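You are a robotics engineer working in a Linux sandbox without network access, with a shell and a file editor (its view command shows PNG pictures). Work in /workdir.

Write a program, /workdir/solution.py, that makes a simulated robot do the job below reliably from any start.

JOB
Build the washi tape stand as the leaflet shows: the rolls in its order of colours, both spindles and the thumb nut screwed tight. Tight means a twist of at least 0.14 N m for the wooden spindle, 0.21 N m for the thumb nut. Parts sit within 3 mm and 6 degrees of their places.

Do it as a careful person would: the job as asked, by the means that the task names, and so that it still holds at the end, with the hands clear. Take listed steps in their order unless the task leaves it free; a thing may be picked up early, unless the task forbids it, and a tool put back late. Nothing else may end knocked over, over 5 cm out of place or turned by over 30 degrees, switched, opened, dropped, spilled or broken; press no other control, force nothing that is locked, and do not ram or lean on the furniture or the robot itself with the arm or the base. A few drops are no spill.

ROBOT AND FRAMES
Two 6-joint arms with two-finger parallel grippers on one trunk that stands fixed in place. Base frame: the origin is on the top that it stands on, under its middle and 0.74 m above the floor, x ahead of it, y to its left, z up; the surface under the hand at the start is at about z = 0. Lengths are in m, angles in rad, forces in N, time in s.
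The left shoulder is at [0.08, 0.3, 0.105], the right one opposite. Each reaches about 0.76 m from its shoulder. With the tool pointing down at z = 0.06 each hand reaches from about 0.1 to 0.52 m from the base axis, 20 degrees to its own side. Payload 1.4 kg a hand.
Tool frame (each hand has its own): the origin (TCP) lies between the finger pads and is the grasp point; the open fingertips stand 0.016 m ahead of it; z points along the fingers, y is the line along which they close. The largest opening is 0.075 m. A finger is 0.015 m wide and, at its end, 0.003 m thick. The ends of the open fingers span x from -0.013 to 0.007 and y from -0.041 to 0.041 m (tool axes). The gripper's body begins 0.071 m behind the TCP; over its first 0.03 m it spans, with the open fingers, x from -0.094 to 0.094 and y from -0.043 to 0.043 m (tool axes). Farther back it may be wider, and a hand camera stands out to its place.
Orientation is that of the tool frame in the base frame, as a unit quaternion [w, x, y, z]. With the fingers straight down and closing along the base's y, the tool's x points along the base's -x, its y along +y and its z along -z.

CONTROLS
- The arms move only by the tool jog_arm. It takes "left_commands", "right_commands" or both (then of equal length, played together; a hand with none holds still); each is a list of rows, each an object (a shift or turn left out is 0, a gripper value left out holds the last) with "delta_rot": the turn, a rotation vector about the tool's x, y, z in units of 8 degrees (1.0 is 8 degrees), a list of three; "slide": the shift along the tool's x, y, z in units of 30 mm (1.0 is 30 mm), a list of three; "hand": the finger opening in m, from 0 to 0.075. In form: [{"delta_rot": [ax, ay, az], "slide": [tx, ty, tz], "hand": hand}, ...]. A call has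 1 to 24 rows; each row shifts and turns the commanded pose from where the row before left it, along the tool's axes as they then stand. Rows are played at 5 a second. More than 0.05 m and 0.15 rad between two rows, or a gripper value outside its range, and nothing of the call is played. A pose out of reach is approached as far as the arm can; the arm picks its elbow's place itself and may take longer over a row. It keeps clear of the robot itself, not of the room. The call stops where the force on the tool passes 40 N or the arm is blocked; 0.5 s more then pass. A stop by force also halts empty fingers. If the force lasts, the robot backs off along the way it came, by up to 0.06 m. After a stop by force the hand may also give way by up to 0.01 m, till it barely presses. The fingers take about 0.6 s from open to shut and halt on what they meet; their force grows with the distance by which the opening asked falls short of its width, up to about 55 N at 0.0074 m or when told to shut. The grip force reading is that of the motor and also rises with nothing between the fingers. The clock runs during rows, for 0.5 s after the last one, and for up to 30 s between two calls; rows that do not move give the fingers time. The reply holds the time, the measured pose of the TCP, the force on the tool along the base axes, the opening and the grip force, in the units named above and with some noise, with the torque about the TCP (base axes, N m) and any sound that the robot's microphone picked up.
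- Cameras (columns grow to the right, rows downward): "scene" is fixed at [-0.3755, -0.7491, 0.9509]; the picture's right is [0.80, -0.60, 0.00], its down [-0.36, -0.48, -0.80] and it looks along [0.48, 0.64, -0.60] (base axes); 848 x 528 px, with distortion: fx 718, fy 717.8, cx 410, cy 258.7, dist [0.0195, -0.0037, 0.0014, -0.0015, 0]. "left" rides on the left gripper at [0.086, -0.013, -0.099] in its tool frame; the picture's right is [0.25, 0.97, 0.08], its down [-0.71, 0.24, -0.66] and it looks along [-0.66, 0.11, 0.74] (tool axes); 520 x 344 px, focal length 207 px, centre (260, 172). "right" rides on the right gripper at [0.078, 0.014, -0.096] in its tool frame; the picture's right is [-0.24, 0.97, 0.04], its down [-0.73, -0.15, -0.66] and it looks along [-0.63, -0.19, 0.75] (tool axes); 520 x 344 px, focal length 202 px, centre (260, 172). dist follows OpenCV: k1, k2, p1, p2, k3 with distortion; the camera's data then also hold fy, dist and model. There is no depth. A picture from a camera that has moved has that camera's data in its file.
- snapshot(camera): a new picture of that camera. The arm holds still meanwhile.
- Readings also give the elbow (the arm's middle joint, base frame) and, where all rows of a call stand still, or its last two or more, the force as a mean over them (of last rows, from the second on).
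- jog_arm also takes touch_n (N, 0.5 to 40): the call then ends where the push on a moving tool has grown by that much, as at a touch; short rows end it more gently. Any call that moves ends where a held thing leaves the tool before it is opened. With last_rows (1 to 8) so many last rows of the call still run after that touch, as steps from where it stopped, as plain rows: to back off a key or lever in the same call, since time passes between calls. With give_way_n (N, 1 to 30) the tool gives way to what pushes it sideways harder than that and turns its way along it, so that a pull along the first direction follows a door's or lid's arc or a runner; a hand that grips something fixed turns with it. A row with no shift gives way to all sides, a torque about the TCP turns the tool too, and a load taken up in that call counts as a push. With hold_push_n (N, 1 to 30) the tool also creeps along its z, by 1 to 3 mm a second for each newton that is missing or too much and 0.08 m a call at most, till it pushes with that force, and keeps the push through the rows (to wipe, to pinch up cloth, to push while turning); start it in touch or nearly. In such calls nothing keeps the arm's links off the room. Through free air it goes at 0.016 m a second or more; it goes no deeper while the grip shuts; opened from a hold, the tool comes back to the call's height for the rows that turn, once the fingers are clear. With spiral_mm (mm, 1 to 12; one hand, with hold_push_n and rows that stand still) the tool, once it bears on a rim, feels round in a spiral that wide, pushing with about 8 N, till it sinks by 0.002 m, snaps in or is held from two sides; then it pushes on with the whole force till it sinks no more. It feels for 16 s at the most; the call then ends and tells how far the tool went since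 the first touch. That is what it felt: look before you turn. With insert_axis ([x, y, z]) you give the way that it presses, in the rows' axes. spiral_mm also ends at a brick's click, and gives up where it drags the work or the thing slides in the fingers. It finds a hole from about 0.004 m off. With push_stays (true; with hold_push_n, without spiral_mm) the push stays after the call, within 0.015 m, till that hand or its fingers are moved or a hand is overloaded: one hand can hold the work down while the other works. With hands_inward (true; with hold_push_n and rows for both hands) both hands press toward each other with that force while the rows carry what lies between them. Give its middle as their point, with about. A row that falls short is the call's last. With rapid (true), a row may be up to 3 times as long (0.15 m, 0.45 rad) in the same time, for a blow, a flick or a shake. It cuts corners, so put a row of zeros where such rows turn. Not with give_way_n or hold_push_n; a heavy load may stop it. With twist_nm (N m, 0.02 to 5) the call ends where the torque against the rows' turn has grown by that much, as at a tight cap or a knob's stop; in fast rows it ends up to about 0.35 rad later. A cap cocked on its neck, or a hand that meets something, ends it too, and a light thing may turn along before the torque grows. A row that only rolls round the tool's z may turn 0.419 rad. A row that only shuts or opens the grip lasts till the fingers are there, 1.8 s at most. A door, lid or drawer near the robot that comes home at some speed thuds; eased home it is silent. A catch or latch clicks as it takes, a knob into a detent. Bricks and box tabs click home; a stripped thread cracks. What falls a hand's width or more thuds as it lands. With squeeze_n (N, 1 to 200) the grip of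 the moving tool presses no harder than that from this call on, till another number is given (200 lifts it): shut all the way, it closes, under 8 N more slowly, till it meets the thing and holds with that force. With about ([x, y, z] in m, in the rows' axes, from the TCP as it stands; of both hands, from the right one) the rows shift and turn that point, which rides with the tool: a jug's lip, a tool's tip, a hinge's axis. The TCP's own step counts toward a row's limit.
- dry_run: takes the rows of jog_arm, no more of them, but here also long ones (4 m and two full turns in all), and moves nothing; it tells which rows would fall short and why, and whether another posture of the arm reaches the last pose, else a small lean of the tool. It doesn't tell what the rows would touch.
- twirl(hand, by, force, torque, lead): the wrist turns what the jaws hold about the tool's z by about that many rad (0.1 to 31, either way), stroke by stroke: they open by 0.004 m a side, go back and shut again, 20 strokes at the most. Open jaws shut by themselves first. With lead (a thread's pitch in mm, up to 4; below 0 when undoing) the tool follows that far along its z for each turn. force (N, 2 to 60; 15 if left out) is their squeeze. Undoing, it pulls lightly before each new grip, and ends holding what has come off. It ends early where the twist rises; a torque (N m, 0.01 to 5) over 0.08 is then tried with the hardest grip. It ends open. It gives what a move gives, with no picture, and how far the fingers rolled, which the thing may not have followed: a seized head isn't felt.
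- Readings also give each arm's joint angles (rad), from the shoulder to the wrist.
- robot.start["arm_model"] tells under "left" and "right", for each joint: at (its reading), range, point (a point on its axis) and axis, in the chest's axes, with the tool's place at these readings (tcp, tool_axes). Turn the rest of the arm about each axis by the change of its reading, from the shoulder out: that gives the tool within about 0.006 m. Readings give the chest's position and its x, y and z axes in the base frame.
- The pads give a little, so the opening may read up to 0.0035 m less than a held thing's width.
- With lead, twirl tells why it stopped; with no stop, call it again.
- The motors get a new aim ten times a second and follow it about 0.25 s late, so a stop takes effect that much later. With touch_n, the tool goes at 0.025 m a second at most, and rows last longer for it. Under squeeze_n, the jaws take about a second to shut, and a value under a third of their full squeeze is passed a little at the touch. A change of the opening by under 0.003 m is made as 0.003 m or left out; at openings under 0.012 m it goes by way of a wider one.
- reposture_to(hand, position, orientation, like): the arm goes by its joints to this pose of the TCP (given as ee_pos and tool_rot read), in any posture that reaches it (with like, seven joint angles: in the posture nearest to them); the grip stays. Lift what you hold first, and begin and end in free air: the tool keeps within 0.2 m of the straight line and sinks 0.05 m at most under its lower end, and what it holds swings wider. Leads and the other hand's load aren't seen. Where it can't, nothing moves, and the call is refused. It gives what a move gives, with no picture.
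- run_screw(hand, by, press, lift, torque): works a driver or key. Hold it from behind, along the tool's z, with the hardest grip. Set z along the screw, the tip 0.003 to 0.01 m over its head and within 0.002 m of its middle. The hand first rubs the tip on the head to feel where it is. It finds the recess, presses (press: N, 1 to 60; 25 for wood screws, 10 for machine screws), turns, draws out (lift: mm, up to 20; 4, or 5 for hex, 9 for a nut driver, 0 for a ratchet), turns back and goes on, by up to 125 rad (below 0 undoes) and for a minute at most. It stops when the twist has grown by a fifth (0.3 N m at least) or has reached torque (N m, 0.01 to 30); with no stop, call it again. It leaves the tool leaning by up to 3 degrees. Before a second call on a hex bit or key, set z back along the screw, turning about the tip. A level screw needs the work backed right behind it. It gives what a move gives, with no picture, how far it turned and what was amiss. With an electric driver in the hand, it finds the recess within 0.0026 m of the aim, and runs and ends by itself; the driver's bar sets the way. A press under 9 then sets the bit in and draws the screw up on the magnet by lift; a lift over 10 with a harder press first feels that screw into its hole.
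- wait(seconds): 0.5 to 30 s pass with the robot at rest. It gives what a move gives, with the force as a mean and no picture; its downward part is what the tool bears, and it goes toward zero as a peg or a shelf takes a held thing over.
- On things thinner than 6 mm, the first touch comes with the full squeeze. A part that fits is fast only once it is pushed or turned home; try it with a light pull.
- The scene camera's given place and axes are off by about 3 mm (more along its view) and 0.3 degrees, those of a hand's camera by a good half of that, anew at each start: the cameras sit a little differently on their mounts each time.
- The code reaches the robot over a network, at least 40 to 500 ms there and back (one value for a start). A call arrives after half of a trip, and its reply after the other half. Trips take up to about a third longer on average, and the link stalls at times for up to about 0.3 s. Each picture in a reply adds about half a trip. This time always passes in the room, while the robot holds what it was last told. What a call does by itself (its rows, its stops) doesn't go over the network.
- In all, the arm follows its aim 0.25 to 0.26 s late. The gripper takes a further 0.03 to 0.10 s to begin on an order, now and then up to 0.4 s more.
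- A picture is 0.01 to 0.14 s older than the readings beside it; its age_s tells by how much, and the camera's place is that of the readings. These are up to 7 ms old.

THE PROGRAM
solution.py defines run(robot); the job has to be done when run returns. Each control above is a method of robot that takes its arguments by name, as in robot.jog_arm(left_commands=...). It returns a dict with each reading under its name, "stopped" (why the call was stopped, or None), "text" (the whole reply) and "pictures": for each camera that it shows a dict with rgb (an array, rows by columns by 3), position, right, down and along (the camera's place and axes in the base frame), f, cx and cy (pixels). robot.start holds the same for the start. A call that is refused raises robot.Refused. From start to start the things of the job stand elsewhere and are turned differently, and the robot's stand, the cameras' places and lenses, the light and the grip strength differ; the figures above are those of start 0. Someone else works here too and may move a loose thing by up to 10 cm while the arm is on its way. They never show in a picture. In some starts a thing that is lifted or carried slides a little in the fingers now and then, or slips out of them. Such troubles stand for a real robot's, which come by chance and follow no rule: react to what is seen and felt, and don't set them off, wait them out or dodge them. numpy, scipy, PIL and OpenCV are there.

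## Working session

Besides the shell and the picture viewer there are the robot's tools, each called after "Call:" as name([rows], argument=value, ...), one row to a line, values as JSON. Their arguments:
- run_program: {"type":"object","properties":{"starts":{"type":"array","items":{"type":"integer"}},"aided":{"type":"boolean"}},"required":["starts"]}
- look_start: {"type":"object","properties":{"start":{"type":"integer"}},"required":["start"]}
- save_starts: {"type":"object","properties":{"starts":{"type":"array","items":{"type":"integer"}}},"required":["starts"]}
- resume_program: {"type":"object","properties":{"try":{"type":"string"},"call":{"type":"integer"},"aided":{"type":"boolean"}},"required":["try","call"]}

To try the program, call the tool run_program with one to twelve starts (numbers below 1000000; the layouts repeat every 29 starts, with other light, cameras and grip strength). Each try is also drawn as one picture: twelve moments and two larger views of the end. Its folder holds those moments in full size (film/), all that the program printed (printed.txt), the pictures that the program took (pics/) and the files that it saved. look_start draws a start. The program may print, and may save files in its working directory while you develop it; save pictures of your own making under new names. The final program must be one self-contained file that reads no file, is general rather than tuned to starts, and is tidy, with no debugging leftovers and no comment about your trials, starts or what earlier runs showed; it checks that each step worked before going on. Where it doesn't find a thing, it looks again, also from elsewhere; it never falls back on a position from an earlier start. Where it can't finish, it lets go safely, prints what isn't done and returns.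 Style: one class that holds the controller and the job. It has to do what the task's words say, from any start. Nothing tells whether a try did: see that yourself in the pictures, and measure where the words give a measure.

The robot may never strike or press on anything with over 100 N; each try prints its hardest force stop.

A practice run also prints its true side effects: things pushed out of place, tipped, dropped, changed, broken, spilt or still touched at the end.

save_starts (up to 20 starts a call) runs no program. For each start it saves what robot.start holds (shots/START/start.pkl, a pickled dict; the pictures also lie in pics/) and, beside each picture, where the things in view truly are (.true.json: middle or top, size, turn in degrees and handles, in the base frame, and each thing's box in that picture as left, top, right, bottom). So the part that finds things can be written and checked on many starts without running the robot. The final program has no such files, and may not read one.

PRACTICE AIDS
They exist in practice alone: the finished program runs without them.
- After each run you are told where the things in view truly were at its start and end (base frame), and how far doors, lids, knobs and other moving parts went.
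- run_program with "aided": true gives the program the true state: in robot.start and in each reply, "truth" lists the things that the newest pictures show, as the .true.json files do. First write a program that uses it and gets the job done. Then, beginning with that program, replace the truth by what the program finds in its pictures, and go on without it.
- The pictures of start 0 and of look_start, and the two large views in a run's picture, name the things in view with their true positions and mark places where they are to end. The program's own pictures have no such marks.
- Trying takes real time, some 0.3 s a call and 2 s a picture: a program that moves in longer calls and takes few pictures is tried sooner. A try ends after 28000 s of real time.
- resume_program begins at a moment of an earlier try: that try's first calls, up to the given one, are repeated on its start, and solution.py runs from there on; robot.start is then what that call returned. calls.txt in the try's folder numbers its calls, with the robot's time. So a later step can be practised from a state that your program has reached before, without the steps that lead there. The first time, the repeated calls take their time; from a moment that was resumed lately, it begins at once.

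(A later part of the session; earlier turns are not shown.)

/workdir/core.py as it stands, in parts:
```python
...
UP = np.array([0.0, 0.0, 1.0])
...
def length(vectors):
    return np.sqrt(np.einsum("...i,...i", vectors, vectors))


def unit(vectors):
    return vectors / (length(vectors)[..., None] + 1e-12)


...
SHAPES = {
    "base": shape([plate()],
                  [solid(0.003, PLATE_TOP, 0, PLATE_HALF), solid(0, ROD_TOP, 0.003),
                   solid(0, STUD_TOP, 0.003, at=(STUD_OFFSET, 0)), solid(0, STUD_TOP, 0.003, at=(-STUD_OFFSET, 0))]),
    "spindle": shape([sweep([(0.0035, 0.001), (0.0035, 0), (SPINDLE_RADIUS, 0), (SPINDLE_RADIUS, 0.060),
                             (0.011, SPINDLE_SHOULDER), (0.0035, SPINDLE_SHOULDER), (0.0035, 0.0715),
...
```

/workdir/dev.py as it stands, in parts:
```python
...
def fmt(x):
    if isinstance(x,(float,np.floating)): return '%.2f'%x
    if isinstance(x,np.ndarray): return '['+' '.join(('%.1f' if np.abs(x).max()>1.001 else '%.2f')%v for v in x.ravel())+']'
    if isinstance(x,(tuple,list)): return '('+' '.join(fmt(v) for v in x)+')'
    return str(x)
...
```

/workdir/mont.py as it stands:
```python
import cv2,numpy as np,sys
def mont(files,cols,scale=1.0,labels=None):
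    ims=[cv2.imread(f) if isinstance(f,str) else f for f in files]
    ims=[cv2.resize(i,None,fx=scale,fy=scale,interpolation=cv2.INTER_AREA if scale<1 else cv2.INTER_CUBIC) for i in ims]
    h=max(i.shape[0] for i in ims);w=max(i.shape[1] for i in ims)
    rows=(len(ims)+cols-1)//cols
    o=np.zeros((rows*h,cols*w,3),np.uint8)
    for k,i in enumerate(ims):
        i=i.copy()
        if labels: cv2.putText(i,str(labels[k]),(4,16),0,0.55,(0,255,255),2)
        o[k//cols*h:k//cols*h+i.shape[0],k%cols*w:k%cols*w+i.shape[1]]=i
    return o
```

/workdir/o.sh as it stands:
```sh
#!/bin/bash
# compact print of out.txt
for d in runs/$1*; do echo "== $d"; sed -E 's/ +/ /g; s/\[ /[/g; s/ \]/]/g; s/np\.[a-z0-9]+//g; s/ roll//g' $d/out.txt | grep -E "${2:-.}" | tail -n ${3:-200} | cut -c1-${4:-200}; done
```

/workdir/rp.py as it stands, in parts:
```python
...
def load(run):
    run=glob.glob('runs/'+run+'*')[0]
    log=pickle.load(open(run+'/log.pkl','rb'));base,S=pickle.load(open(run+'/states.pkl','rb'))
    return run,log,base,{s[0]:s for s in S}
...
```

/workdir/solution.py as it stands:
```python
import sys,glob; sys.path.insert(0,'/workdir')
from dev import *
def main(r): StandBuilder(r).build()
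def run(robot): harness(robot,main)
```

Call:
run_program(starts=[180,184,185,186,188,195,197,199], aided=true)

```text
start 180: the program ran to its end; ended at 1012 s after 628 calls; force stops 0; side effects: washi purple is still touched; picture: runs/025_start180/film.png
truly, at the start (base frame, m): iron stand base middle [0.236, 0.112, 0.048], turned -91.0 degrees; brass tube middle [0.187, -0.014, 0.03], turned -79.0 degrees; red dotty washi roll middle [0.164, 0.362, 0.005], turned -72.0 degrees; orange dotty washi roll middle [0.219, -0.184, 0.005], turned -80.0 degrees; yellow dotty washi roll middle [0.244, -0.087, 0.005], turned -172.0 degrees; green dotty washi roll middle [0.245, 0.266, 0.005], turned -98.0 degrees; teal dotty washi roll middle [0.145, 0.238, 0.005], turned -108.0 degrees; blue dotty washi roll middle [0.31, -0.042, 0.005], turned 39.0 degrees; purple dotty washi roll middle [0.012, -0.122, 0.005], turned 144.0 degrees; pink dotty washi roll middle [0.309, 0.038, 0.005], turned -112.0 degrees; keeper bar middle [0.319, 0.3, 0.003], turned 100.0 degrees; wooden spindle middle [0.145, 0.033, 0.012], turned -82.0 degrees; wooden spindle middle [0.376, -0.104, 0.012], turned -146.0 degrees; thumb nut middle [0.013, 0.132, 0.005], turned 14.0 degrees; brass press cap middle [0.376, -0.262, 0.004], turned 52.0 degrees; brass press cap middle [0.329, -0.194, 0.004], turned 122.0 degrees
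truly, at the end (base frame, m): iron stand base middle [0.235, 0.112, 0.048], turned -91.0 degrees; brass tube middle [0.235, 0.113, 0.048], turned -103.0 degrees; red dotty washi roll middle [0.235, 0.16, 0.023], turned -117.0 degrees; orange dotty washi roll middle [0.235, 0.161, 0.038], turned -84.0 degrees; yellow dotty washi roll middle [0.235, 0.16, 0.053], turned -179.0 degrees; green dotty washi roll middle [0.245, 0.266, 0.005], turned -98.0 degrees; teal dotty washi roll middle [0.235, 0.064, 0.023], turned -169.0 degrees; blue dotty washi roll middle [0.233, 0.064, 0.038], turned 27.0 degrees; purple dotty washi roll middle [0.023, -0.1, 0.121], turned 117.0 degrees; pink dotty washi roll middle [0.309, 0.038, 0.005], turned -112.0 degrees; keeper bar middle [0.319, 0.3, 0.003], turned 100.0 degrees; wooden spindle middle [0.234, 0.064, 0.052], turned 25.0 degrees; wooden spindle middle [0.235, 0.16, 0.052], turned 41.0 degrees; thumb nut middle [0.013, 0.132, 0.005], turned 14.0 degrees; red heart charm middle [0.145, -0.205, 0.002], turned -144.0 degrees; pink disc charm middle [0.158, -0.31, 0.002], turned -141.0 degrees

start 184: the program ran to its end; ended at 916 s after 646 calls; force stops 0; side effects: none; picture: runs/025_start184/film.png
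truly, at the start (base frame, m): iron stand base middle [0.346, 0.083, 0.041], turned -84.0 degrees; brass tube middle [0.247, 0.137, 0.023], turned -122.0 degrees; red dotty washi roll middle [0.433, 0.12, -0.002], turned -76.0 degrees; orange dotty washi roll middle [0.371, -0.189, -0.002], turned 166.0 degrees; yellow dotty washi roll middle [0.344, 0.241, -0.002], turned 122.0 degrees; green dotty washi roll middle [0.459, -0.252, -0.002], turned 168.0 degrees; teal dotty washi roll middle [0.501, 0.301, -0.002], turned -4.0 degrees; blue dotty washi roll middle [0.477, 0.163, -0.002], turned 44.0 degrees; purple dotty washi roll middle [0.333, -0.045, -0.002], turned 115.0 degrees; pink dotty washi roll middle [0.205, 0.045, -0.002], turned -123.0 degrees; keeper bar middle [0.417, 0.221, -0.004], turned -89.0 degrees; wooden spindle middle [0.419, -0.134, 0.005], turned 124.0 degrees; wooden spindle middle [0.196, -0.104, 0.005], turned 169.0 degrees; thumb nut middle [0.057, -0.121, -0.002], turned 33.0 degrees; brass press cap middle [0.4, -0.304, -0.003], turned 56.0 degrees; brass press cap middle [0.39, -0.243, -0.003], turned 88.0 degrees
truly, at the end (base frame, m): iron stand base middle [0.346, 0.083, 0.041], turned -84.0 degrees; brass tube middle [0.347, 0.084, 0.041], turned -158.0 degrees; red dotty washi roll middle [0.342, 0.131, 0.016], turned 62.0 degrees; orange dotty washi roll middle [0.342, 0.131, 0.031], turned 156.0 degrees; yellow dotty washi roll middle [0.341, 0.131, 0.046], turned 50.0 degrees; green dotty washi roll middle [0.341, 0.13, 0.061], turned -161.0 degrees; teal dotty washi roll middle [0.351, 0.035, 0.016], turned -89.0 degrees; blue dotty washi roll middle [0.35, 0.035, 0.031], turned 126.0 degrees; purple dotty washi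 roll middle [0.35, 0.036, 0.046], turned 144.0 degrees; pink dotty washi roll middle [0.351, 0.035, 0.061], turned -108.0 degrees; keeper bar middle [0.347, 0.083, 0.078], turned 96.0 degrees; wooden spindle middle [0.351, 0.035, 0.045], turned 107.0 degrees; wooden spindle middle [0.341, 0.131, 0.045], turned -175.0 degrees; thumb nut middle [0.346, 0.083, 0.09], turned 103.0 degrees; pink disc charm middle [0.23, -0.441, -0.005], turned -77.0 degrees; yellow star charm middle [0.196, -0.34, -0.005], turned -32.0 degrees

start 185: the program ran to its end; ended at 1062 s after 625 calls; force stops 0; side effects: none; picture: runs/025_start185/film.png
truly, at the start (base frame, m): iron stand base middle [0.348, 0.204, 0.05], turned 88.0 degrees; brass tube middle [0.327, 0.07, 0.031], turned -108.0 degrees; red dotty washi roll middle [0.319, 0.413, 0.007], turned 39.0 degrees; orange dotty washi roll middle [0.318, -0.009, 0.007], turned 21.0 degrees; yellow dotty washi roll middle [0.494, 0.267, 0.007], turned -107.0 degrees; green dotty washi roll middle [0.517, 0.143, 0.007], turned 34.0 degrees; teal dotty washi roll middle [0.128, -0.013, 0.007], turned 6.0 degrees; blue dotty washi roll middle [0.125, 0.417, 0.007], turned -83.0 degrees; purple dotty washi roll middle [0.478, 0.08, 0.007], turned 135.0 degrees; pink dotty washi roll middle [0.372, 0.075, 0.007], turned -143.0 degrees; keeper bar middle [0.457, 0.396, 0.004], turned 6.0 degrees; wooden spindle middle [0.445, 0.144, 0.013], turned 29.0 degrees; wooden spindle middle [0.405, -0.054, 0.013], turned 126.0 degrees; thumb nut middle [0.245, 0.169, 0.006], turned -79.0 degrees; starry backing board middle [0.409, -0.301, 0.012], turned -97.0 degrees; brass press cap middle [0.367, -0.2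, 0.006], turned 42.0 degrees
truly, at the end (base frame, m): iron stand base middle [0.348, 0.204, 0.05], turned 88.0 degrees; brass tube middle [0.327, 0.07, 0.031], turned -108.0 degrees; red dotty washi roll middle [0.319, 0.413, 0.007], turned 39.0 degrees; orange dotty washi roll middle [0.318, -0.009, 0.007], turned 21.0 degrees; yellow dotty washi roll middle [0.494, 0.267, 0.007], turned -107.0 degrees; green dotty washi roll middle [0.517, 0.143, 0.007], turned 34.0 degrees; teal dotty washi roll middle [0.128, -0.013, 0.007], turned 6.0 degrees; blue dotty washi roll middle [0.125, 0.417, 0.007], turned -83.0 degrees; purple dotty washi roll middle [0.478, 0.08, 0.007], turned 135.0 degrees; pink dotty washi roll middle [0.372, 0.075, 0.007], turned -143.0 degrees; keeper bar middle [0.457, 0.396, 0.004], turned 6.0 degrees; wooden spindle middle [0.445, 0.144, 0.013], turned 29.0 degrees; wooden spindle middle [0.319, 0.203, 0.031], turned -149.0 degrees; thumb nut middle [0.245, 0.169, 0.006], turned -79.0 degrees; thick spacer frame middle [0.197, -0.515, 0.018], turned -97.0 degrees; clear pane middle [0.287, -0.526, 0.015], turned -97.0 degrees

start 186: the program ran to its end; ended at 1219 s after 698 calls; force stops 0; side effects: none; picture: runs/025_start186/film.png
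truly, at the start (base frame, m): iron stand base middle [0.344, 0.345, 0.05], turned -84.0 degrees; brass tube middle [0.258, 0.28, 0.031], turned -85.0 degrees; red dotty washi roll middle [0.342, 0.543, 0.007], turned -104.0 degrees; orange dotty washi roll middle [0.472, 0.139, 0.007], turned 12.0 degrees; yellow dotty washi roll middle [0.193, 0.569, 0.007], turned -112.0 degrees; green dotty washi roll middle [0.067, 0.601, 0.007], turned 91.0 degrees; teal dotty washi roll middle [0.171, 0.46, 0.007], turned -156.0 degrees; blue dotty washi roll middle [0.251, 0.136, 0.007], turned -81.0 degrees; purple dotty washi roll middle [0.432, 0.448, 0.007], turned 177.0 degrees; pink dotty washi roll middle [0.439, 0.268, 0.007], turned 168.0 degrees; keeper bar middle [0.454, 0.579, 0.004], turned -85.0 degrees; wooden spindle middle [0.267, 0.618, 0.013], turned -131.0 degrees; wooden spindle middle [0.39, 0.141, 0.013], turned -13.0 degrees; thumb nut middle [0.362, 0.193, 0.006], turned 36.0 degrees; teal front frame middle [0.446, -0.351, 0.015], turned -87.0 degrees; clear pane middle [0.356, -0.356, 0.015], turned -87.0 degrees
truly, at the end (base frame, m): iron stand base middle [0.344, 0.345, 0.05], turned -84.0 degrees; brass tube middle [0.344, 0.344, 0.049], turned -50.0 degrees; red dotty washi roll middle [0.34, 0.393, 0.025], turned -88.0 degrees; orange dotty washi roll middle [0.339, 0.392, 0.04], turned 76.0 degrees; yellow dotty washi roll middle [0.34, 0.392, 0.055], turned -123.0 degrees; green dotty washi roll middle [0.34, 0.392, 0.07], turned 36.0 degrees; teal dotty washi roll middle [0.35, 0.297, 0.025], turned 116.0 degrees; blue dotty washi roll middle [0.35, 0.296, 0.04], turned -79.0 degrees; purple dotty washi roll middle [0.349, 0.296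, 0.055], turned 166.0 degrees; pink dotty washi roll middle [0.349, 0.296, 0.07], turned 115.0 degrees; keeper bar middle [0.343, 0.345, 0.087], turned 96.0 degrees; wooden spindle middle [0.349, 0.297, 0.054], turned 122.0 degrees; wooden spindle middle [0.339, 0.392, 0.054], turned -63.0 degrees; thumb nut middle [0.344, 0.345, 0.099], turned 146.0 degrees; thick spacer frame middle [0.266, -0.361, 0.018], turned -87.0 degrees; clear pane middle [0.356, -0.356, 0.015], turned -87.0 degrees

start 188: the program ran to its end; ended at 865 s after 512 calls; force stops 0; side effects: none; picture: runs/025_start188/film.png
truly, at the start (base frame, m): iron stand base middle [0.352, 0.241, 0.043], turned 35.0 degrees; brass tube middle [0.262, 0.095, 0.025], turned -85.0 degrees; red dotty washi roll middle [0.294, -0.108, 0.0], turned 119.0 degrees; orange dotty washi roll middle [0.301, 0.423, 0.0], turned 170.0 degrees; yellow dotty washi roll middle [0.466, 0.384, 0.0], turned -138.0 degrees; green dotty washi roll middle [0.151, 0.321, 0.0], turned -120.0 degrees; teal dotty washi roll middle [0.509, -0.123, 0.0], turned -168.0 degrees; blue dotty washi roll middle [0.132, -0.091, 0.0], turned -17.0 degrees; purple dotty washi roll middle [0.467, -0.058, 0.0], turned 91.0 degrees; pink dotty washi roll middle [0.403, -0.029, 0.0], turned 76.0 degrees; keeper bar middle [0.352, 0.344, -0.002], turned -165.0 degrees; wooden spindle middle [0.37, 0.079, 0.007], turned 15.0 degrees; wooden spindle middle [0.142, 0.137, 0.007], turned 37.0 degrees; thumb nut middle [0.292, 0.131, 0.0], turned -19.0 degrees; brass press cap middle [0.416, -0.255, -0.001], turned 118.0 degrees; starry backing board middle [0.446, -0.341, 0.006], turned -97.0 degrees
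truly, at the end (base frame, m): iron stand base middle [0.352, 0.242, 0.043], turned 34.0 degrees; brass tube middle [0.353, 0.242, 0.043], turned -10.0 degrees; red dotty washi roll middle [0.313, 0.215, 0.018], turned -150.0 degrees; orange dotty washi roll middle [0.313, 0.214, 0.033], turned -98.0 degrees; yellow dotty washi roll middle [0.313, 0.215, 0.048], turned -109.0 degrees; green dotty washi roll middle [0.151, 0.321, 0.0], turned -120.0 degrees; teal dotty washi roll middle [0.392, 0.269, 0.018], turned 170.0 degrees; blue dotty washi roll middle [0.392, 0.268, 0.033], turned 57.0 degrees; purple dotty washi roll middle [0.392, 0.269, 0.048], turned 155.0 degrees; pink dotty washi roll middle [0.403, -0.029, 0.0], turned 76.0 degrees; keeper bar middle [0.352, 0.344, -0.002], turned -165.0 degrees; wooden spindle middle [0.312, 0.215, 0.047], turned -14.0 degrees; wooden spindle middle [0.392, 0.269, 0.047], turned 154.0 degrees; thumb nut middle [0.292, 0.131, 0.0], turned -19.0 degrees; thick spacer frame middle [0.287, -0.592, 0.012], turned -86.0 degrees; plaque back middle [0.344, -0.383, 0.02], turned -86.0 degrees

start 195: the program ran to its end; ended at 1263 s after 759 calls; force stops 0; side effects: none; picture: runs/025_start195/film.png
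truly, at the start (base frame, m): iron stand base middle [0.22, 0.041, 0.041], turned 2.0 degrees; brass tube middle [0.339, -0.041, 0.022], turned -123.0 degrees; red dotty washi roll middle [0.183, 0.251, -0.002], turned -29.0 degrees; orange dotty washi roll middle [0.258, 0.34, -0.002], turned 86.0 degrees; yellow dotty washi roll middle [0.133, 0.198, -0.002], turned 64.0 degrees; green dotty washi roll middle [0.235, 0.215, -0.002], turned 58.0 degrees; teal dotty washi roll middle [0.478, -0.015, -0.002], turned -2.0 degrees; blue dotty washi roll middle [0.407, -0.01, -0.002], turned 97.0 degrees; purple dotty washi roll middle [0.476, -0.288, -0.002], turned -173.0 degrees; pink dotty washi roll middle [0.315, -0.203, -0.002], turned -139.0 degrees; keeper bar middle [0.345, 0.231, -0.005], turned -40.0 degrees; wooden spindle middle [0.411, -0.089, 0.004], turned -163.0 degrees; wooden spindle middle [0.413, 0.079, 0.004], turned -17.0 degrees; thumb nut middle [0.404, -0.137, -0.003], turned 80.0 degrees; brass press cap middle [0.398, -0.246, -0.003], turned 79.0 degrees; brass press cap middle [0.392, -0.379, -0.003], turned 125.0 degrees
truly, at the end (base frame, m): iron stand base middle [0.22, 0.042, 0.041], turned 2.0 degrees; brass tube middle [0.22, 0.042, 0.04], turned -66.0 degrees; red dotty washi roll middle [0.172, 0.04, 0.016], turned 100.0 degrees; orange dotty washi roll middle [0.172, 0.04, 0.031], turned -100.0 degrees; yellow dotty washi roll middle [0.171, 0.04, 0.046], turned -47.0 degrees; green dotty washi roll middle [0.171, 0.039, 0.061], turned 83.0 degrees; teal dotty washi roll middle [0.267, 0.044, 0.016], turned 163.0 degrees; blue dotty washi roll middle [0.267, 0.044, 0.031], turned 85.0 degrees; purple dotty washi roll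 middle [0.267, 0.044, 0.046], turned -122.0 degrees; pink dotty washi roll middle [0.267, 0.044, 0.061], turned -103.0 degrees; keeper bar middle [0.22, 0.042, 0.078], turned 2.0 degrees; wooden spindle middle [0.172, 0.04, 0.045], turned 61.0 degrees; wooden spindle middle [0.268, 0.044, 0.045], turned 80.0 degrees; thumb nut middle [0.22, 0.042, 0.09], turned -168.0 degrees; plaque back middle [0.329, -0.49, 0.018], turned -90.0 degrees; brass press cap middle [0.312, -0.371, -0.003], turned 53.0 degrees

start 197: the program ran to its end; ended at 985 s after 664 calls; force stops 0; side effects: none; picture: runs/025_start197/film.png
truly, at the start (base frame, m): iron stand base middle [0.294, 0.046, 0.043], turned 171.0 degrees; brass tube middle [0.191, 0.1, 0.024], turned -113.0 degrees; red dotty washi roll middle [0.429, 0.145, -0.001], turned -14.0 degrees; orange dotty washi roll middle [0.306, -0.051, -0.001], turned -116.0 degrees; yellow dotty washi roll middle [0.418, -0.163, -0.001], turned 139.0 degrees; green dotty washi roll middle [0.227, 0.181, -0.001], turned 8.0 degrees; teal dotty washi roll middle [0.356, 0.159, -0.001], turned -35.0 degrees; blue dotty washi roll middle [0.217, -0.038, -0.001], turned 70.0 degrees; purple dotty washi roll middle [0.091, 0.144, -0.001], turned 172.0 degrees; pink dotty washi roll middle [0.053, -0.139, -0.001], turned -101.0 degrees; keeper bar middle [0.41, 0.27, -0.003], turned -35.0 degrees; wooden spindle middle [0.324, 0.246, 0.006], turned 58.0 degrees; wooden spindle middle [0.224, -0.101, 0.006], turned 177.0 degrees; thumb nut middle [0.325, -0.101, -0.001], turned 103.0 degrees; brass press cap middle [0.348, -0.262, -0.002], turned 90.0 degrees; brass press cap middle [0.283, -0.302, -0.002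], turned 65.0 degrees
truly, at the end (base frame, m): iron stand base middle [0.294, 0.046, 0.043], turned 170.0 degrees; brass tube middle [0.294, 0.046, 0.042], turned -84.0 degrees; red dotty washi roll middle [0.342, 0.037, 0.017], turned -38.0 degrees; orange dotty washi roll middle [0.342, 0.037, 0.032], turned -114.0 degrees; yellow dotty washi roll middle [0.342, 0.038, 0.047], turned -25.0 degrees; green dotty washi roll middle [0.341, 0.038, 0.062], turned 41.0 degrees; teal dotty washi roll middle [0.247, 0.053, 0.017], turned -151.0 degrees; blue dotty washi roll middle [0.248, 0.054, 0.032], turned 117.0 degrees; purple dotty washi roll middle [0.247, 0.054, 0.047], turned -159.0 degrees; pink dotty washi roll middle [0.246, 0.054, 0.062], turned -36.0 degrees; keeper bar middle [0.295, 0.047, 0.079], turned -10.0 degrees; wooden spindle middle [0.247, 0.054, 0.047], turned 76.0 degrees; wooden spindle middle [0.342, 0.038, 0.047], turned 45.0 degrees; thumb nut middle [0.294, 0.046, 0.091], turned 180.0 degrees; pink disc charm middle [0.178, -0.401, -0.004], turned -43.0 degrees; plaque back middle [0.265, -0.45, 0.02], turned -92.0 degrees

start 199: the program ran to its end; ended at 1259 s after 672 calls; force stops 0; side effects: none; picture: runs/025_start199/film.png
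truly, at the start (base frame, m): iron stand base middle [0.316, 0.116, 0.041], turned -14.0 degrees; brass tube middle [0.342, 0.011, 0.023], turned -97.0 degrees; red dotty washi roll middle [0.518, -0.165, -0.002], turned -46.0 degrees; orange dotty washi roll middle [0.439, 0.023, -0.002], turned 144.0 degrees; yellow dotty washi roll middle [0.357, -0.116, -0.002], turned -62.0 degrees; green dotty washi roll middle [0.205, -0.126, -0.002], turned -29.0 degrees; teal dotty washi roll middle [0.463, -0.082, -0.002], turned 30.0 degrees; blue dotty washi roll middle [0.263, 0.313, -0.002], turned 171.0 degrees; purple dotty washi roll middle [0.322, 0.203, -0.002], turned -149.0 degrees; pink dotty washi roll middle [0.413, 0.283, -0.002], turned -28.0 degrees; keeper bar middle [0.388, 0.391, -0.004], turned -105.0 degrees; wooden spindle middle [0.455, 0.163, 0.005], turned -163.0 degrees; wooden spindle middle [0.467, 0.093, 0.005], turned 102.0 degrees; thumb nut middle [0.184, 0.093, -0.002], turned 95.0 degrees; brass press cap middle [0.401, -0.27, -0.003], turned 112.0 degrees; brass press cap middle [0.442, -0.237, -0.003], turned 91.0 degrees
truly, at the end (base frame, m): iron stand base middle [0.316, 0.117, 0.041], turned -16.0 degrees; brass tube middle [0.315, 0.117, 0.041], turned -72.0 degrees; red dotty washi roll middle [0.27, 0.131, 0.016], turned 1.0 degrees; orange dotty washi roll middle [0.27, 0.132, 0.031], turned 79.0 degrees; yellow dotty washi roll middle [0.27, 0.13, 0.046], turned -42.0 degrees; green dotty washi roll middle [0.27, 0.131, 0.061], turned 6.0 degrees; teal dotty washi roll middle [0.361, 0.103, 0.016], turned 19.0 degrees; blue dotty washi roll middle [0.361, 0.103, 0.031], turned 144.0 degrees; purple dotty washi roll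 middle [0.361, 0.104, 0.046], turned 171.0 degrees; pink dotty washi roll middle [0.362, 0.103, 0.061], turned -1.0 degrees; keeper bar middle [0.316, 0.118, 0.078], turned 163.0 degrees; wooden spindle middle [0.27, 0.131, 0.045], turned 99.0 degrees; wooden spindle middle [0.362, 0.104, 0.045], turned 149.0 degrees; thumb nut middle [0.316, 0.117, 0.09], turned -149.0 degrees; pink disc charm middle [0.243, -0.388, -0.005], turned -64.0 degrees; yellow star charm middle [0.22, -0.324, -0.005], turned -96.0 degrees
```

```bash
cd /workdir && ./o.sh 025 'SETBACK|Gave|built|Trace|tight route' 14 150
```

```text
== runs/025_start180
#618 999s SETBACK RuntimeError("the right arm would meet the robot's body")
#618 999s tight route -25.86
#620 1002s SETBACK RuntimeError("the right arm would meet the robot's body")
#620 1002s tight route -32.52
#621 1003s SETBACK RuntimeError("the right arm would meet the robot's body")
#621 1003s tight route -30.52
#622 1005s SETBACK RuntimeError("the right arm would meet the robot's body")
#622 1005s tight route -31.48
#623 1006s SETBACK RuntimeError("the right arm would meet the robot's body")
#623 1006s SETBACK RuntimeError("the right arm would meet the robot's body")
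Gave up: the right arm would meet the robot's body. Not mounted, or not tight: purple, green, pink, keeper bar, thumb nut.
#623 1006s tight route -25.15
#625 1008s tight route -30.52
#626 1010s tight route -28.11
== runs/025_start184
#42 84s tight route -9.35
#466 657s SETBACK RuntimeError('the green is not where it was')
The stand is built.
== runs/025_start185
#120 213s SETBACK RuntimeError('the jaws missed the left spindle')
#191 336s SETBACK RuntimeError('the jaws missed the left spindle')
#263 466s SETBACK RuntimeError('the jaws missed the left spindle')
#336 586s SETBACK RuntimeError('the jaws missed the left spindle')
#409 706s SETBACK RuntimeError('the jaws missed the left spindle')
#480 821s SETBACK RuntimeError('the jaws missed the left spindle')
#551 940s SETBACK RuntimeError('the jaws missed the left spindle')
#622 1057s SETBACK RuntimeError('the jaws missed the left spindle')
#622 1057s SETBACK RuntimeError('the jaws missed the left spindle')
Gave up: the jaws missed the left spindle. Not mounted, or not tight: left spindle, right spindle, brass tube, red, teal, orange, blue, yellow, purple
== runs/025_start186
#48 119s SETBACK RuntimeError('the left arm was stopped: stopped in row 1 (left hand): the held thing left the tool; the commanded pose is now the mea
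#64 151s SETBACK RuntimeError('the left spindle is not where it was')
#77 168s tight route -36.60
#329 666s SETBACK RuntimeError('the left arm was stopped: stopped in row 1 (left hand): the held thing left the tool; the commanded pose is now the me
#510 906s SETBACK RuntimeError('the left arm was stopped: stopped in row 1 (left hand): the held thing left the tool; the commanded pose is now the me
The stand is built.
== runs/025_start188
#492 843s SETBACK RuntimeError("the left arm would meet the robot's body")
#494 846s SETBACK RuntimeError("the left arm would meet the robot's body")
#496 848s SETBACK RuntimeError("the left arm would meet the robot's body")
#498 850s SETBACK RuntimeError("the left arm would meet the robot's body")
#500 852s SETBACK RuntimeError("the left arm would meet the robot's body")
#502 854s SETBACK RuntimeError("the left arm would meet the robot's body")
#504 856s SETBACK RuntimeError("the left arm would meet the robot's body")
#506 858s SETBACK RuntimeError("the left arm would meet the robot's body")
#506 858s SETBACK RuntimeError("the left arm would meet the robot's body")
Gave up: the left arm would meet the robot's body. Not mounted, or not tight: green, pink, keeper bar, thumb nut.
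== runs/025_start195
The stand is built.
== runs/025_start197
The stand is built.
== runs/025_start199
#32 98s SETBACK RuntimeError('the left spindle is not where it was')
The stand is built.
```

```bash
cd /workdir && cat > tx.py <<'E'
import pickle,glob,sys,numpy as np
d=glob.glob('runs/'+sys.argv[1]+'*')[0]
log=pickle.load(open(d+'/log.pkl','rb'));base=pickle.load(open(d+'/states.pkl','rb'))[0]
for n in range(int(sys.argv[2]),int(sys.argv[3])+1):
    name,k,r=log[n-base]
    s='left' if 'left_commands' in k else 'right' if 'right_commands' in k else None
    extra=[x for x in r.get('text','').split('\n') if x and not x.startswith(('left_','right_','chest','time'))]
    if name=='snapshot': continue
    print(n,name,s,len(k.get(f'{s}_commands',[])),r.get(f'{s}_ee_pos'),np.round(r.get(f'{s}_joint angles',0),2),r.get(f'{s}_finger_gap'),' '.join(extra)[:int(sys.argv[4]) if len(sys.argv)>4 else 300])
E
python3 tx.py 025_start188 488 495 500; python3 tx.py 025_start180 606 620 400; ./o.sh 025_start188 'plan|STEP' 4;  ./o.sh 025_start180 'plan|STEP' 4
```

```text
488 dry_run left 8 None 0 None left hand would fall short: row 8 (row 8: the arm would meet the robot's body; short by 0.058 m and 0.0 rad; no clear posture reaches the last pose from here; it does with the tool turned by [-0.244, 0.087, 0.017] rad about the base axes)
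489 dry_run left 8 None 0 None every row is in reach
490 dry_run left 8 None 0 None every row is in reach
491 dry_run left 8 None 0 None every row is in reach
492 jog_arm left 7 [0.1537, 0.3186, 0.0545] [-0.42 -0.37  0.    2.44  1.22  1.57  0.51] 0.057 left hand out of reach, approached as far as the arm can: row 7 (row 7: the arm would meet the robot's body; short by 0.006 m and 0.017 rad) left joints allow a turn about the tool's z of: [0.349, 0.0]
493 jog_arm left 1 [0.1537, 0.3188, 0.0545] [-0.42 -0.37  0.    2.44  1.22  1.57  0.51] 0.057 left joints allow a turn about the tool's z of: [0.349, 0.0]
494 jog_arm left 5 [0.1495, 0.3174, 0.0827] [-0.42 -0.41  0.    2.35  1.36  1.58  0.51] 0.057 left hand out of reach, approached as far as the arm can: row 3 (row 3: the arm would meet the robot's body; short by 0.008 m and 0.0 rad) left joints allow a turn about the tool's z of: [0.524, 0.0]
495 jog_arm left 1 [0.1496, 0.3175, 0.0826] [-0.42 -0.41  0.    2.35  1.36  1.58  0.51] 0.057 left joints allow a turn about the tool's z of: [0.524, 0.0]
607 jog_arm right 1 [-0.0099, -0.1031, 0.0305] [ 2.25 -0.28  0.    2.49  0.85  1.72 -1.54] 0.0574 right joints allow a turn about the tool's z of: [1.396, -0.349]
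608 jog_arm right 1 [-0.0102, -0.1017, 0.0281] [ 2.24 -0.27  0.    2.49  0.84  1.72 -1.55] 0.0574 right joints allow a turn about the tool's z of: [1.396, -0.349]
609 jog_arm right 1 [-0.0095, -0.1025, 0.028] [ 2.24 -0.27  0.    2.49  0.85  1.72 -1.55] 0.0574 right joints allow a turn about the tool's z of: [1.396, -0.349]
610 jog_arm right 1 [-0.0091, -0.1025, 0.0282] [ 2.24 -0.27  0.    2.49  0.85  1.72 -1.55] 0.0429 right joints allow a turn about the tool's z of: [1.396, -0.349]
611 jog_arm right 3 [-0.0074, -0.1038, 0.0632] [ 2.24 -0.33  0.    2.38  1.01  1.72 -1.55] 0.0429 right joints allow a turn about the tool's z of: [1.222, -0.349]
612 jog_arm right 24 [0.0082, -0.0834, 0.1424] [ 2.09 -0.25  0.    2.    1.3   1.7  -1.26] 0.0429 right hand out of reach, approached as far as the arm can: row 6 (row 6: the arm would meet the robot's body; short by 0.005 m and 0.105 rad) right joints allow a turn about the tool's z of: [0.0, -0.698]
613 jog_arm right 11 [0.0081, -0.0831, 0.1426] [ 2.08 -0.25  0.    2.    1.3   1.69 -1.25] 0.0429 right hand out of reach, approached as far as the arm can: row 1 (row 1: the arm would meet the robot's body; short by 0.012 m and 0.122 rad) right joints allow a turn about the tool's z of: [0.0, -0.698]
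614 jog_arm right 21 [0.0079, -0.0836, 0.1432] [ 2.09 -0.25  0.    1.99  1.31  1.69 -1.25] 0.0429 right hand out of reach, approached as far as the arm can: row 1 (row 1: the arm would meet the robot's body; short by 0.03 m and 0.017 rad) right joints allow a turn about the tool's z of: [0.0, -0.698]
615 jog_arm right 24 [0.008, -0.0836, 0.1432] [ 2.09 -0.25  0.    1.99  1.31  1.69 -1.25] 0.0429 right hand out of reach, approached as far as the arm can: row 1 (row 1: the arm would meet the robot's body; short by 0.03 m and 0.017 rad) right joints allow a turn about the tool's z of: [0.0, -0.698]
616 jog_arm right 7 [0.008, -0.0836, 0.1432] [ 2.09 -0.25  0.    1.99  1.31  1.69 -1.25] 0.0429 right hand out of reach, approached as far as the arm can: row 1 (row 1: the arm would meet the robot's body; short by 0.007 m and 0.14 rad) right joints allow a turn about the tool's z of: [0.0, -0.698]
617 jog_arm right 24 [0.008, -0.0836, 0.1432] [ 2.09 -0.25  0.    1.99  1.31  1.69 -1.25] 0.0429 right hand out of reach, approached as far as the arm can: row 1 (row 1: the arm would meet the robot's body; short by 0.03 m and 0.017 rad) right joints allow a turn about the tool's z of: [0.0, -0.698]
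618 jog_arm right 5 [0.008, -0.0836, 0.1432] [ 2.09 -0.25  0.    1.99  1.31  1.69 -1.25] 0.0429 right hand out of reach, approached as far as the arm can: row 1 (row 1: the arm would meet the robot's body; short by 0.008 m and 0.14 rad) right joints allow a turn about the tool's z of: [0.0, -0.698]
619 jog_arm right 24 [0.008, -0.0836, 0.1432] [ 2.09 -0.25  0.    1.99  1.31  1.69 -1.25] 0.0429 right hand out of reach, approached as far as the arm can: row 1 (row 1: the arm would meet the robot's body; short by 0.031 m and 0.017 rad) right joints allow a turn about the tool's z of: [0.0, -0.698]
620 jog_arm right 5 [0.008, -0.0836, 0.1432] [ 2.09 -0.25  0.    1.99  1.31  1.69 -1.25] 0.0429 right hand out of reach, approached as far as the arm can: row 1 (row 1: the arm would meet the robot's body; short by 0.008 m and 0.14 rad) right joints allow a turn about the tool's z of: [0.0, -0.698]
== runs/025_start188
#485 837s plan green left cost 2.52 1.57 0.61 tilt 14.00 0 via None
#486 837s plan green left cost 2.52 1.57 0.61 tilt 0.00 0 via None
#487 837s plan green left cost 2.55 1.57 0.61 tilt 0.00 0 via None
#488 837s plan green left cost 2.65 1.57 0.61 tilt 7.00 0 via None
== runs/025_start180
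#573 943s == STEP yellow
#573 943s plan yellow left cost 0.89 0.19 0.62 tilt -7.00 0 via None
#597 967s == STEP purple
#597 967s plan purple right cost 2.17 1.40 0.56 tilt 7.00 0 via None
```

```bash
cd /workdir && ./o.sh 025_start185 . 2000 190 | awk '/^#(3[0-9]|[4-9][0-9]|1[0-4][0-9]) /' | grep -v find | cut -c1-190 | head -70
```

```text
#57 119s label -1.96 87.92
#61 125s label -7.75 87.98
#61 125s == STEP left spindle
#61 125s plan left spindle right cost 8.87 0.37 2.67 tilt 90.00 0 via ([0.22 0.04 0.01] 0.00)
#64 135s look 3 base None ()
#66 136s look 3 base None ()
#70 141s seized 27.40 [-51.0 -0.0 8.3] [-0.10 -0.30 -0.40]
#73 146s look 7 base None () held 0.94 [-52.4 0.7 9.0] [57.3 -0.5]
#76 149s set down [219.9 45.0 12.7] [-0.01 -1.00 0.00] [0.4 0.5 1.3]
#77 151s plan left spindle right cost 7.06 0.24 2.67 tilt 45.00 0 via ([0.16 0.09 0.00] 1.00)
#79 154s caught up left spindle [14.7 -0.6 0.0] -0.41 0.18 0.82
#79 154s look 7 base None ()
#81 156s look 5 base None ()
#85 160s seized 27.00 [-35.7 0.0 45.0] [0.60 0.30 -0.10]
#88 166s look 4 base 0.98 () held 0.92 [-36.7 0.0 44.0] [40.4 0.1]
#91 169s set down [155.8 87.0 -1.1] [-0.00 0.01 1.00] [-0.6 -1.2 0.2]
#92 170s plan left spindle left cost 2.94 0.22 2.67 tilt 7.00 0 via None
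#95 179s look 8 base 0.86 ()
#97 180s look 8 base 0.91 ()
#100 184s seized 27.00 [-7.1 0.0 58.0] [0.1 0.2 1.3]
#103 188s look 10 base 0.98 () held 0.88 [-7.1 -0.1 57.6] [6.8 0.0]
#105 189s look 10 base 0.96 () held 0.90 [-6.7 0.3 57.3] [6.8 0.0]
#110 193s lined up 5 ([0.1 -0.4 30.0] [-0.19 -0.19])
#111 194s first ([-0.2 -2.4 28.3] [-0.41 -0.23]) [0.1 0.6 3.8]
#112 199s push 3.00 22 0.00 sunk -0.27 ([-1.3 -2.2 28.6] [-0.20 0.02]) [2.8 -1.1 4.1] 0.03
#113 204s push 4.00 22 -2.88 sunk -0.04 ([2.8 -1.6 28.6] [0.25 -0.54]) [-0.8 -1.5 3.5] 0.03
#114 205s push -7.00 1 0.00 sunk -3.01 ([5.0 1.5 31.7] [0.55 -0.81]) [-0.8 -0.3 -2.3] -0.01
#115 206s screw left 7.00 165.00
#117 209s look 8 base 0.87 ((left s 0.00))
#117 209s settle 0 [0.5 -0.1 3.8]
#120 213s gap 0.00
#120 213s SETBACK RuntimeError('the jaws missed the left spindle')
```

```bash
cd /workdir && export OMP_NUM_THREADS=1 OPENBLAS_NUM_THREADS=1 && cat > de.py <<'E'
"""belief minus truth for the parts seen in a look, in the horizontal axes of the camera's way to the held part"""
import pickle,glob,sys
from dev import *
for spec in sys.argv[1].split():
    run,ns=spec.split(':');d=glob.glob('runs/'+run+'*')[0]
    log=pickle.load(open(d+'/log.pkl','rb'));base,S=pickle.load(open(d+'/states.pkl','rb'))
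    for n in map(int,ns.split(',')):
        s=[x for x in S if x[0]==n][0];T=log[n-base][2]['truth']
        out=[];held=None
        for name,(p,R) in s[4].items():
            if not s[5].get(name): continue
            kind=name.split()[-1];key=name.split()[0]+' dotty' if kind=='roll' else kind
            L=[t for t in T if key in t['name']]
            if not L: continue
            c=p+R@[0,0,{'base':.0508}.get(kind,SHAPES[kind].height/2)]
            t=min(L,key=lambda t:length(c-t['centre']))
            out.append((name,c,c-t['centre'],t,R))
        h=min(out,key=lambda o:length(o[1]-s[1]));u=unit((h[1]-s[1])*[1,1,0]);M=np.array([u,np.cross(UP,u),UP])
        print(run,n,'cam rel',fmt(M@(s[1]-h[1])*1e3),'believed tilt',fmt(M@h[4][:,2]*57.3)[:-6],'true tilt',h[3]['tilt'])
        print('   ',' '.join('%s@%d,%d:%s'%(o[0][:3],*(M@(o[1]-h[1])*100)[:2],fmt(M@o[2]*1e3+1e-9*0)) for o in out))
E
python3 de.py '023_start148:103,105,120 023_start167:64,66,76,78 023_start145:275,277'; python3 - <<'E'
import pickle
log=pickle.load(open('/workdir/runs/023_start148/log.pkl','rb'))
print([t for t in log[105][2]['truth'] if 'spindle' in t['name']][0])
E
```

```text
023_start148 103 cam rel [-108.1 -0.0 84.1] believed tilt [2.7 -0.7 true tilt 1
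    bas@-1,-4:[-2.0 -0.3 3.1] ora@2,12:[0.2 0.8 3.5] blu@-6,11:[0.4 0.6 3.3] kee@18,9:[0.2 -0.4 2.9] lef@0,0:[2.2 -0.4 3.4] thu@15,-6:[-1.5 0.8 2.5]
023_start148 105 cam rel [-112.1 0.0 80.9] believed tilt [0.8 -0.5 true tilt 1
    bas@-1,-4:[-1.7 -0.2 3.1] ora@1,12:[0.1 1.1 3.5] blu@-6,12:[-0.1 1.2 3.4] kee@18,9:[0.0 -0.3 2.8] lef@0,0:[1.6 0.4 2.1] thu@15,-6:[-1.3 0.6 2.6]
{'name': 'wooden spindle', 'centre': [0.297, 0.127, 0.063], 'size': [0.028, 0.028, 0.073], 'yaw': -76.0, 'tilt': 1, 'foot_top_z': [0.026, 0.1]}Traceback (most recent call last):
  File "/workdir/de.py", line 8, in <module>
    s=[x for x in S if x[0]==n][0];T=log[n-base][2]['truth']
      ~~~~~~~~~~~~~~~~~~~~~~~~~^^^
IndexError: list index out of range
```

```bash
cd /workdir && export OMP_NUM_THREADS=1 OPENBLAS_NUM_THREADS=1 && python3 de.py '023_start167:76,78 023_start145:275,277'; python3 ov.py '023_start148:103,105' 2 2.4 60 40 400 260; ./o.sh 023_start148 'look' 2000 150 | head -12; cat rp.py
```

```text
023_start167 76 cam rel [-71.3 -0.0 102.1] believed tilt [-0.4 0.0 true tilt 0
    bas@0,0:[2.4 3.2 7.8] tea@4,-19:[3.9 4.8 8.5] ora@12,24:[0.9 5.2 8.7] yel@10,13:[2.2 4.8 8.6] lef@4,-2:[5.3 2.4 6.7]
023_start167 78 cam rel [-73.8 -0.0 87.8] believed tilt [-0.4 0.0 true tilt 0
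    bas@0,0:[2.5 3.1 7.7] tea@3,-19:[3.8 4.6 8.5] ora@12,23:[1.2 5.1 8.7] yel@10,13:[2.3 4.7 8.6] lef@3,-2:[6.6 3.4 6.3] rig@0,-10:[3.1 3.4 9.2]
023_start145 275 cam rel [-99.6 -0.0 117.9] believed tilt [0.2 0.6 true tilt 1
    bas@1,4:[-2.2 -1.0 -0.6] tea@3,28:[-3.0 0.3 0.3] ora@-6,17:[-2.8 -0.2 0.4] yel@1,-19:[-0.69 -0.82 0.74] gre@-8,8:[-2.6 -1.2 0.6] kee@14,22:[-2.9 0.7 -0.1] lef@3,9:[-2.9 -0.4 0.7] rig@0,0:[1.5 0.7 -4.6]
023_start145 277 cam rel [-98.2 -0.0 118.5] believed tilt [0.0 -0.5 true tilt 1
    bas@1,4:[-2.1 -0.9 -0.6] tea@4,27:[-3.0 0.3 0.3] ora@-6,17:[-2.7 -0.1 0.4] yel@0,-20:[-0.50 -0.86 0.74] gre@-8,8:[-2.6 -1.1 0.6] kee@14,21:[-2.8 0.8 -0.1] lef@3,8:[-2.8 -0.2 0.7] rig@0,0:[1.5 -0.5 -4.2]
== runs/023_start148
#35 84s look 3 base None ()
#37 86s look 3 base None ()
#60 130s look 4 base None ()
#62 131s look 4 base None ()
#71 141s look 5 base None () held 0.77 [-49.6 -0.6 25.7] [54.0 0.1]
#80 148s look 4 base None ()
#82 150s look 4 base None ()
#88 158s look 7 base 0.95 () held 0.89 [-38.7 -0.2 43.1] [40.4 -0.3]
#94 167s look 7 base None ()
#96 168s look 7 base None ()
#103 177s look 6 base 0.71 () held 0.90 [18.1 0.2 57.8] [-22.4 -0.3]
"""replay of logged looks"""
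import glob,functools
from dev import *
from mont import mont
@functools.lru_cache(3)
def load(run):
    run=glob.glob('runs/'+run+'*')[0]
    log=pickle.load(open(run+'/log.pkl','rb'));base,S=pickle.load(open(run+'/states.pkl','rb'))
    return run,log,base,{s[0]:s for s in S}
def dec(pic): return dict(pic,rgb=cv2.imdecode(pic['rgb'],1))
@functools.lru_cache(3)
def builder(run):
    run,log,base,S=load(run)
    n,b=pickle.load(open(sorted(glob.glob(run+'/ck_*.pkl'))[0],'rb'))
    for part in b.parts: part.shape=SHAPES[part.kind]
    return b
def replay(run,n):
    b=builder(run);run,log,base,S=load(run)
    _,p,R,gap,poses,seen,sc=S[n]
    k=n-base
    while 'left_ee_pos' not in log[k][2]: k-=1
    b._read(log[k][2])
    (cam,pic),=log[n-base][2]['pictures'].items()
    for part in b.parts:
        part.carrier=None;part.p,part.R=poses.get(part.name,(None,np.eye(3)))
    v=b._make_view(cam,dec(pic));v.p,v.R=p,R
    return b,v,sc
def draw(v,fits,box,z=3):
    im=(255*np.clip(v.image*0.7,0,1)**0.8).astype(np.uint8)[...,::-1]
    im=cv2.resize(im,None,fx=z,fy=z,interpolation=cv2.INTER_CUBIC)
    for f in fits:
        if f:
            o,good=f.dbg
            for u,g in zip(o.pixels,good): cv2.circle(im,tuple((u*z+z/2).astype(int).tolist()),1,(0,255,0) if g else (0,0,255),-1)
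    return im[z*box[1]:z*box[3],z*box[0]:z*box[2]]
if __name__=='__main__':
    ims=[];names=[]
    for item in sys.argv[1].split():
        run,n,key=item.split(':');b,v,sc=replay(run,int(n))
        P=[p for p in b.parts if key in p.name]
        fits=[b._fit(v,p,p.p,p.R,np.diag([.001,.001,.001,.02,.02,.02])**2) for p in P]
        c=np.clip(project(v,P[0].p+P[0].R@P[0].shape.middle).astype(int),65,[455,279]).tolist()
        ims.append(draw(v,fits,[c[0]-65,c[1]-65,c[0]+65,c[1]+65]));names.append(n+' '+' '.join('%.2f'%f.score for f in fits if f))
    cv2.imwrite('tmp/m1.jpg',mont(ims,min(4,len(ims)),1,names))
```

View /workdir/tmp/m1.jpg

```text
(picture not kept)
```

```bash
cd /workdir && grep -l spiral *.py runs/*/solution.py | head; grep -h -o "spiral[^)]*)" *.py | sort | uniq -c | head; grep -h -i -m2 "felt\|spiral" runs/*/out.txt runs/*/printed.txt | cut -c1-330 | head -12
```

```text
runs/010_start8/solution.py
spiral t 49.2 [ 1.4  -0.56 37.16] [-4.39  1.29] [ 0.49 -0.58  3.76] None
spiral t 69.1 [ 4.4  -0.43 14.88] [-8.78 -2.74] [ 1.37 -0.5   5.09] None
```

```bash
cd /workdir && export OMP_NUM_THREADS=1 OPENBLAS_NUM_THREADS=1 && cat > de2.py <<'E'
"""statistics: belief minus truth of base and held spindle against the rolls in view, in the camera's axes"""
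import pickle,glob,sys,re
from dev import *
for d in sorted(glob.glob('runs/02[35]*')):
    log=pickle.load(open(d+'/log.pkl','rb'));base,S=pickle.load(open(d+'/states.pkl','rb'));S={s[0]:s for s in S}
    last=None;done=set();o=[]
    for l in open(d+'/out.txt'):
        m=re.match(r'#(\d+) \S+ +(.*)',l)
        if not m: continue
        if 'STEP' in l: step=m[2][8:]
        if m[2].startswith('seized'): seized=m[2].split('[')[1].split(']')[0]
        if m[2].startswith('look'): last=int(m[1]);ll=m[2]
        if m[2].startswith('lined') and 'spindle' in step and step not in done:
            done.add(step);s=S[last];T=log[last-base][2]['truth'];E={}
            for name,(p,R) in s[4].items():
                if not s[5].get(name): continue
                kind=name.split()[-1];key=name.split()[0]+' dotty' if kind=='roll' else kind
                L=[t for t in T if key in t['name']]
                if not L: continue
                c=p+R@[0,0,{'base':.0508}.get(kind,SHAPES[kind].height/2)]
                t=min(L,key=lambda t:length(c-t['centre']));E[name]=(c,c-t['centre'])
            if step not in E or 'base' not in E: continue
            h=E[step];u=unit((h[0]-s[1])*[1,1,0]);M=np.array([u,np.cross(UP,u),UP])
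            R_=[(v[1],1/length(v[0]-h[0])**2) for k,v in E.items() if 'roll' in k]
            if not R_: continue
            ref=sum(a*w for a,w in R_)/sum(w for a,w in R_)
            print(d[-3:],step[:3],last,'base',fmt(M@(E['base'][1]-ref)*1e3+0),'held',fmt(M@(h[1]-ref)*1e3),'rel',fmt(M@(h[1]-E['base'][1])*1e3),'| seized',seized,'now',ll.split('held')[1][6:])
E
python3 de2.py | sed -E 's/(\.[0-9])[0-9]/\1/g'
```

```text
145 lef 80 base [-0.3 0.0 -1.3] held [0.0 0.0 -0.1] rel [0.4 0.0 1.1] | seized -0.9 0.0 59.3 now [-0.0 -0.2 57.9] [-0.2 0.6]
145 rig 233 base [-0.1 0.0 -1.1] held [0.6 0.3 -0.9] rel [0.7 0.3 0.1] | seized 4.5 0.0 58.4 now [3.8 0.2 58.8] [-6.4 0.2]
147 lef 61 base [-0.8 -0.7 -1.1] held [0.1 -0.1 -0.9] rel [0.9 0.5 0.1] | seized 4.8 -0.0 58.0 now [4.9 -0.2 57.5] [-6.6 0.3]
147 rig 192 base [-0.5 -1.1 -2.2] held [-0.2 -0.1 -1.3] rel [0.3 1.1 0.9] | seized -1.5 0.0 58.7 now [-2.0 -0.1 57.9] [0.4 0.2]
148 lef 105 base [-1.8 -1.4 -0.3] held [1.6 -0.7 -1.3] rel [3.3 0.7 -1.0] | seized 17.2 0.0 56.2 now [17.6 -0.0 57.9] [-22.5 -0.3]
148 rig 254 base [-0.3 -0.7 -0.5] held [-1.0 -0.5 0.5] rel [-0.6 0.3 1.1] | seized 5.1 -0.0 58.3 now [4.5 0.2 58.0] [-6.5 -0.5]
149 lef 66 base [-0.9 0.3 -0.1] held [-0.3 0.7 -0.1] rel [0.6 0.3 -0.0] | seized -0.8 -0.0 58.2 now [-1.0 0.1 58.6] [-0.4 0.0]
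153 lef 81 base [-0.7 1.2 -0.5] held [-0.7 0.2 0.2] rel [-0.0 -1.0 0.8] | seized -0.9 -0.0 59.0 now [0.4 0.2 59.5] [0.0 0.0]
153 rig 217 base [-0.6 -0.7 -1.0] held [-0.0 -0.3 -0.8] rel [0.5 0.3 0.1] | seized -1.8 -0.0 59.2 now [-1.8 -0.1 60.1] [0.6 -0.0]
165 lef 77 base [-0.9 -0.7 -1.0] held [-0.4 -0.7 -0.2] rel [0.4 -0.0 0.7] | seized -1.7 -0.0 58.6 now [-2.5 -0.3 57.6] [0.9 0.2]
165 rig 203 base [0.1 -0.8 -1.6] held [0.6 -0.1 -1.8] rel [0.5 0.7 -0.1] | seized -1.2 -0.0 58.9 now [-1.3 0.4 60.4] [-0.7 -0.0]
167 lef 64 base [-0.3 -1.6 -0.8] held [2.8 -1.0 -1.9] rel [3.0 0.5 -1.0] | seized 22.1 0.0 53.5 now [21.2 0.4 54.6] [-26.5 -0.1]
167 rig 410 base [2.1 -1.5 -0.9] held [2.0 -2.2 -1.1] rel [-0.0 -0.6 -0.2] | seized 17.7 -0.0 55.5 now [17.9 -0.1 55.1] [-20.7 0.5]
169 lef 105 base [-0.7 -1.1 -0.8] held [-1.1 -0.2 1.1] rel [-0.4 0.8 1.9] | seized -1.3 -0.0 57.4 now [-2.4 0.2 56.3] [3.0 -0.1]
169 rig 242 base [0.2 0.3 -0.7] held [-0.1 0.1 0.5] rel [-0.4 -0.1 1.2] | seized -1.3 -0.0 58.6 now [-1.6 0.3 58.3] [0.9 -0.5]
180 lef 222 base [-1.2 1.2 -0.3] held [-1.1 0.2 -1.0] rel [0.2 -1.0 -0.6] | seized 12.3 -0.0 56.7 now [14.0 -0.6 57.4] [-14.6 0.5]
180 rig 378 base [0.0 0.2 -0.3] held [-0.4 -0.4 -0.1] rel [-0.5 -0.6 0.1] | seized 3.0 -0.0 58.6 now [3.3 -0.4 61.6] [-5.3 0.1]
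184 lef 63 base [-0.4 0.8 -0.7] held [-1.4 -0.8 1.8] rel [-1.0 -1.6 2.5] | seized -1.3 -0.0 59.0 now [-1.1 0.2 58.2] [0.4 -0.2]
184 rig 210 base [0.0 0.0 -0.3] held [0.5 -0.7 -0.9] rel [0.5 -0.7 -0.5] | seized -0.4 0.0 60.7 now [-1.1 0.1 61.5] [0.2 -0.2]
185 lef 105 base [-0.2 0.1 -1.6] held [0.3 -0.3 0.4] rel [0.5 -0.4 2.1] | seized -7.1 0.0 58.0 now [-6.7 0.3 57.3] [6.8 0.0]
186 lef 111 base [1.1 1.1 -1.2] held [1.9 0.5 -0.7] rel [0.8 -0.6 0.4] | seized 0.0 -0.0 58.8 now [0.4 0.1 59.7] [-1.2 0.4]
186 rig 223 base [0.4 0.3 -1.2] held [0.8 0.4 -0.8] rel [0.4 0.1 0.3] | seized 6.8 -0.0 58.3 now [6.5 -0.3 59.0] [-7.5 0.6]
188 lef 82 base [-0.8 1.3 -0.3] held [-1.1 0.7 -0.8] rel [-0.2 -0.6 -0.6] | seized 15.8 0.0 55.5 now [14.5 0.0 57.1] [-17.9 -0.2]
188 rig 204 base [0.2 1.6 -0.1] held [-0.1 1.2 -1.7] rel [-0.3 -0.4 -1.6] | seized -1.8 -0.0 58.4 now [-2.5 -0.6 59.7] [1.1 0.4]
195 lef 58 base [0.9 -1.1 0.3] held [1.4 -1.1 -0.7] rel [0.5 -0.0 -1.1] | seized -1.3 -0.0 59.3 now [-0.9 0.5 58.7] [0.3 -0.3]
195 rig 226 base [0.7 0.8 0.3] held [0.2 -0.3 0.6] rel [-0.6 -1.2 0.3] | seized -0.7 0.0 59.4 now [0.5 0.1 59.6] [-2.1 -0.0]
197 lef 67 base [-0.2 -0.1 -1.2] held [1.1 -0.2 -0.1] rel [1.3 -0.1 1.0] | seized -0.8 0.0 58.8 now [-0.7 -0.1 59.5] [-0.2 0.4]
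197 rig 194 base [-1.1 -0.6 -1.4] held [0.6 0.4 -1.4] rel [1.6 1.0 -0.0] | seized -2.0 -0.0 59.2 now [-2.7 0.3 60.1] [0.3 -0.0]
199 lef 96 base [0.0 -0.1 -0.3] held [-0.1 -0.4 0.2] rel [-0.1 -0.2 0.6] | seized 15.3 0.0 54.7 now [15.7 1.1 54.2] [-20.6 -0.4]
199 rig 206 base [0.7 0.1 -1.1] held [0.1 -0.2 -0.0] rel [-0.5 -0.3 1.1] | seized -1.0 0.0 59.5 now [-0.1 -0.4 58.1] [0.1 0.9]
```

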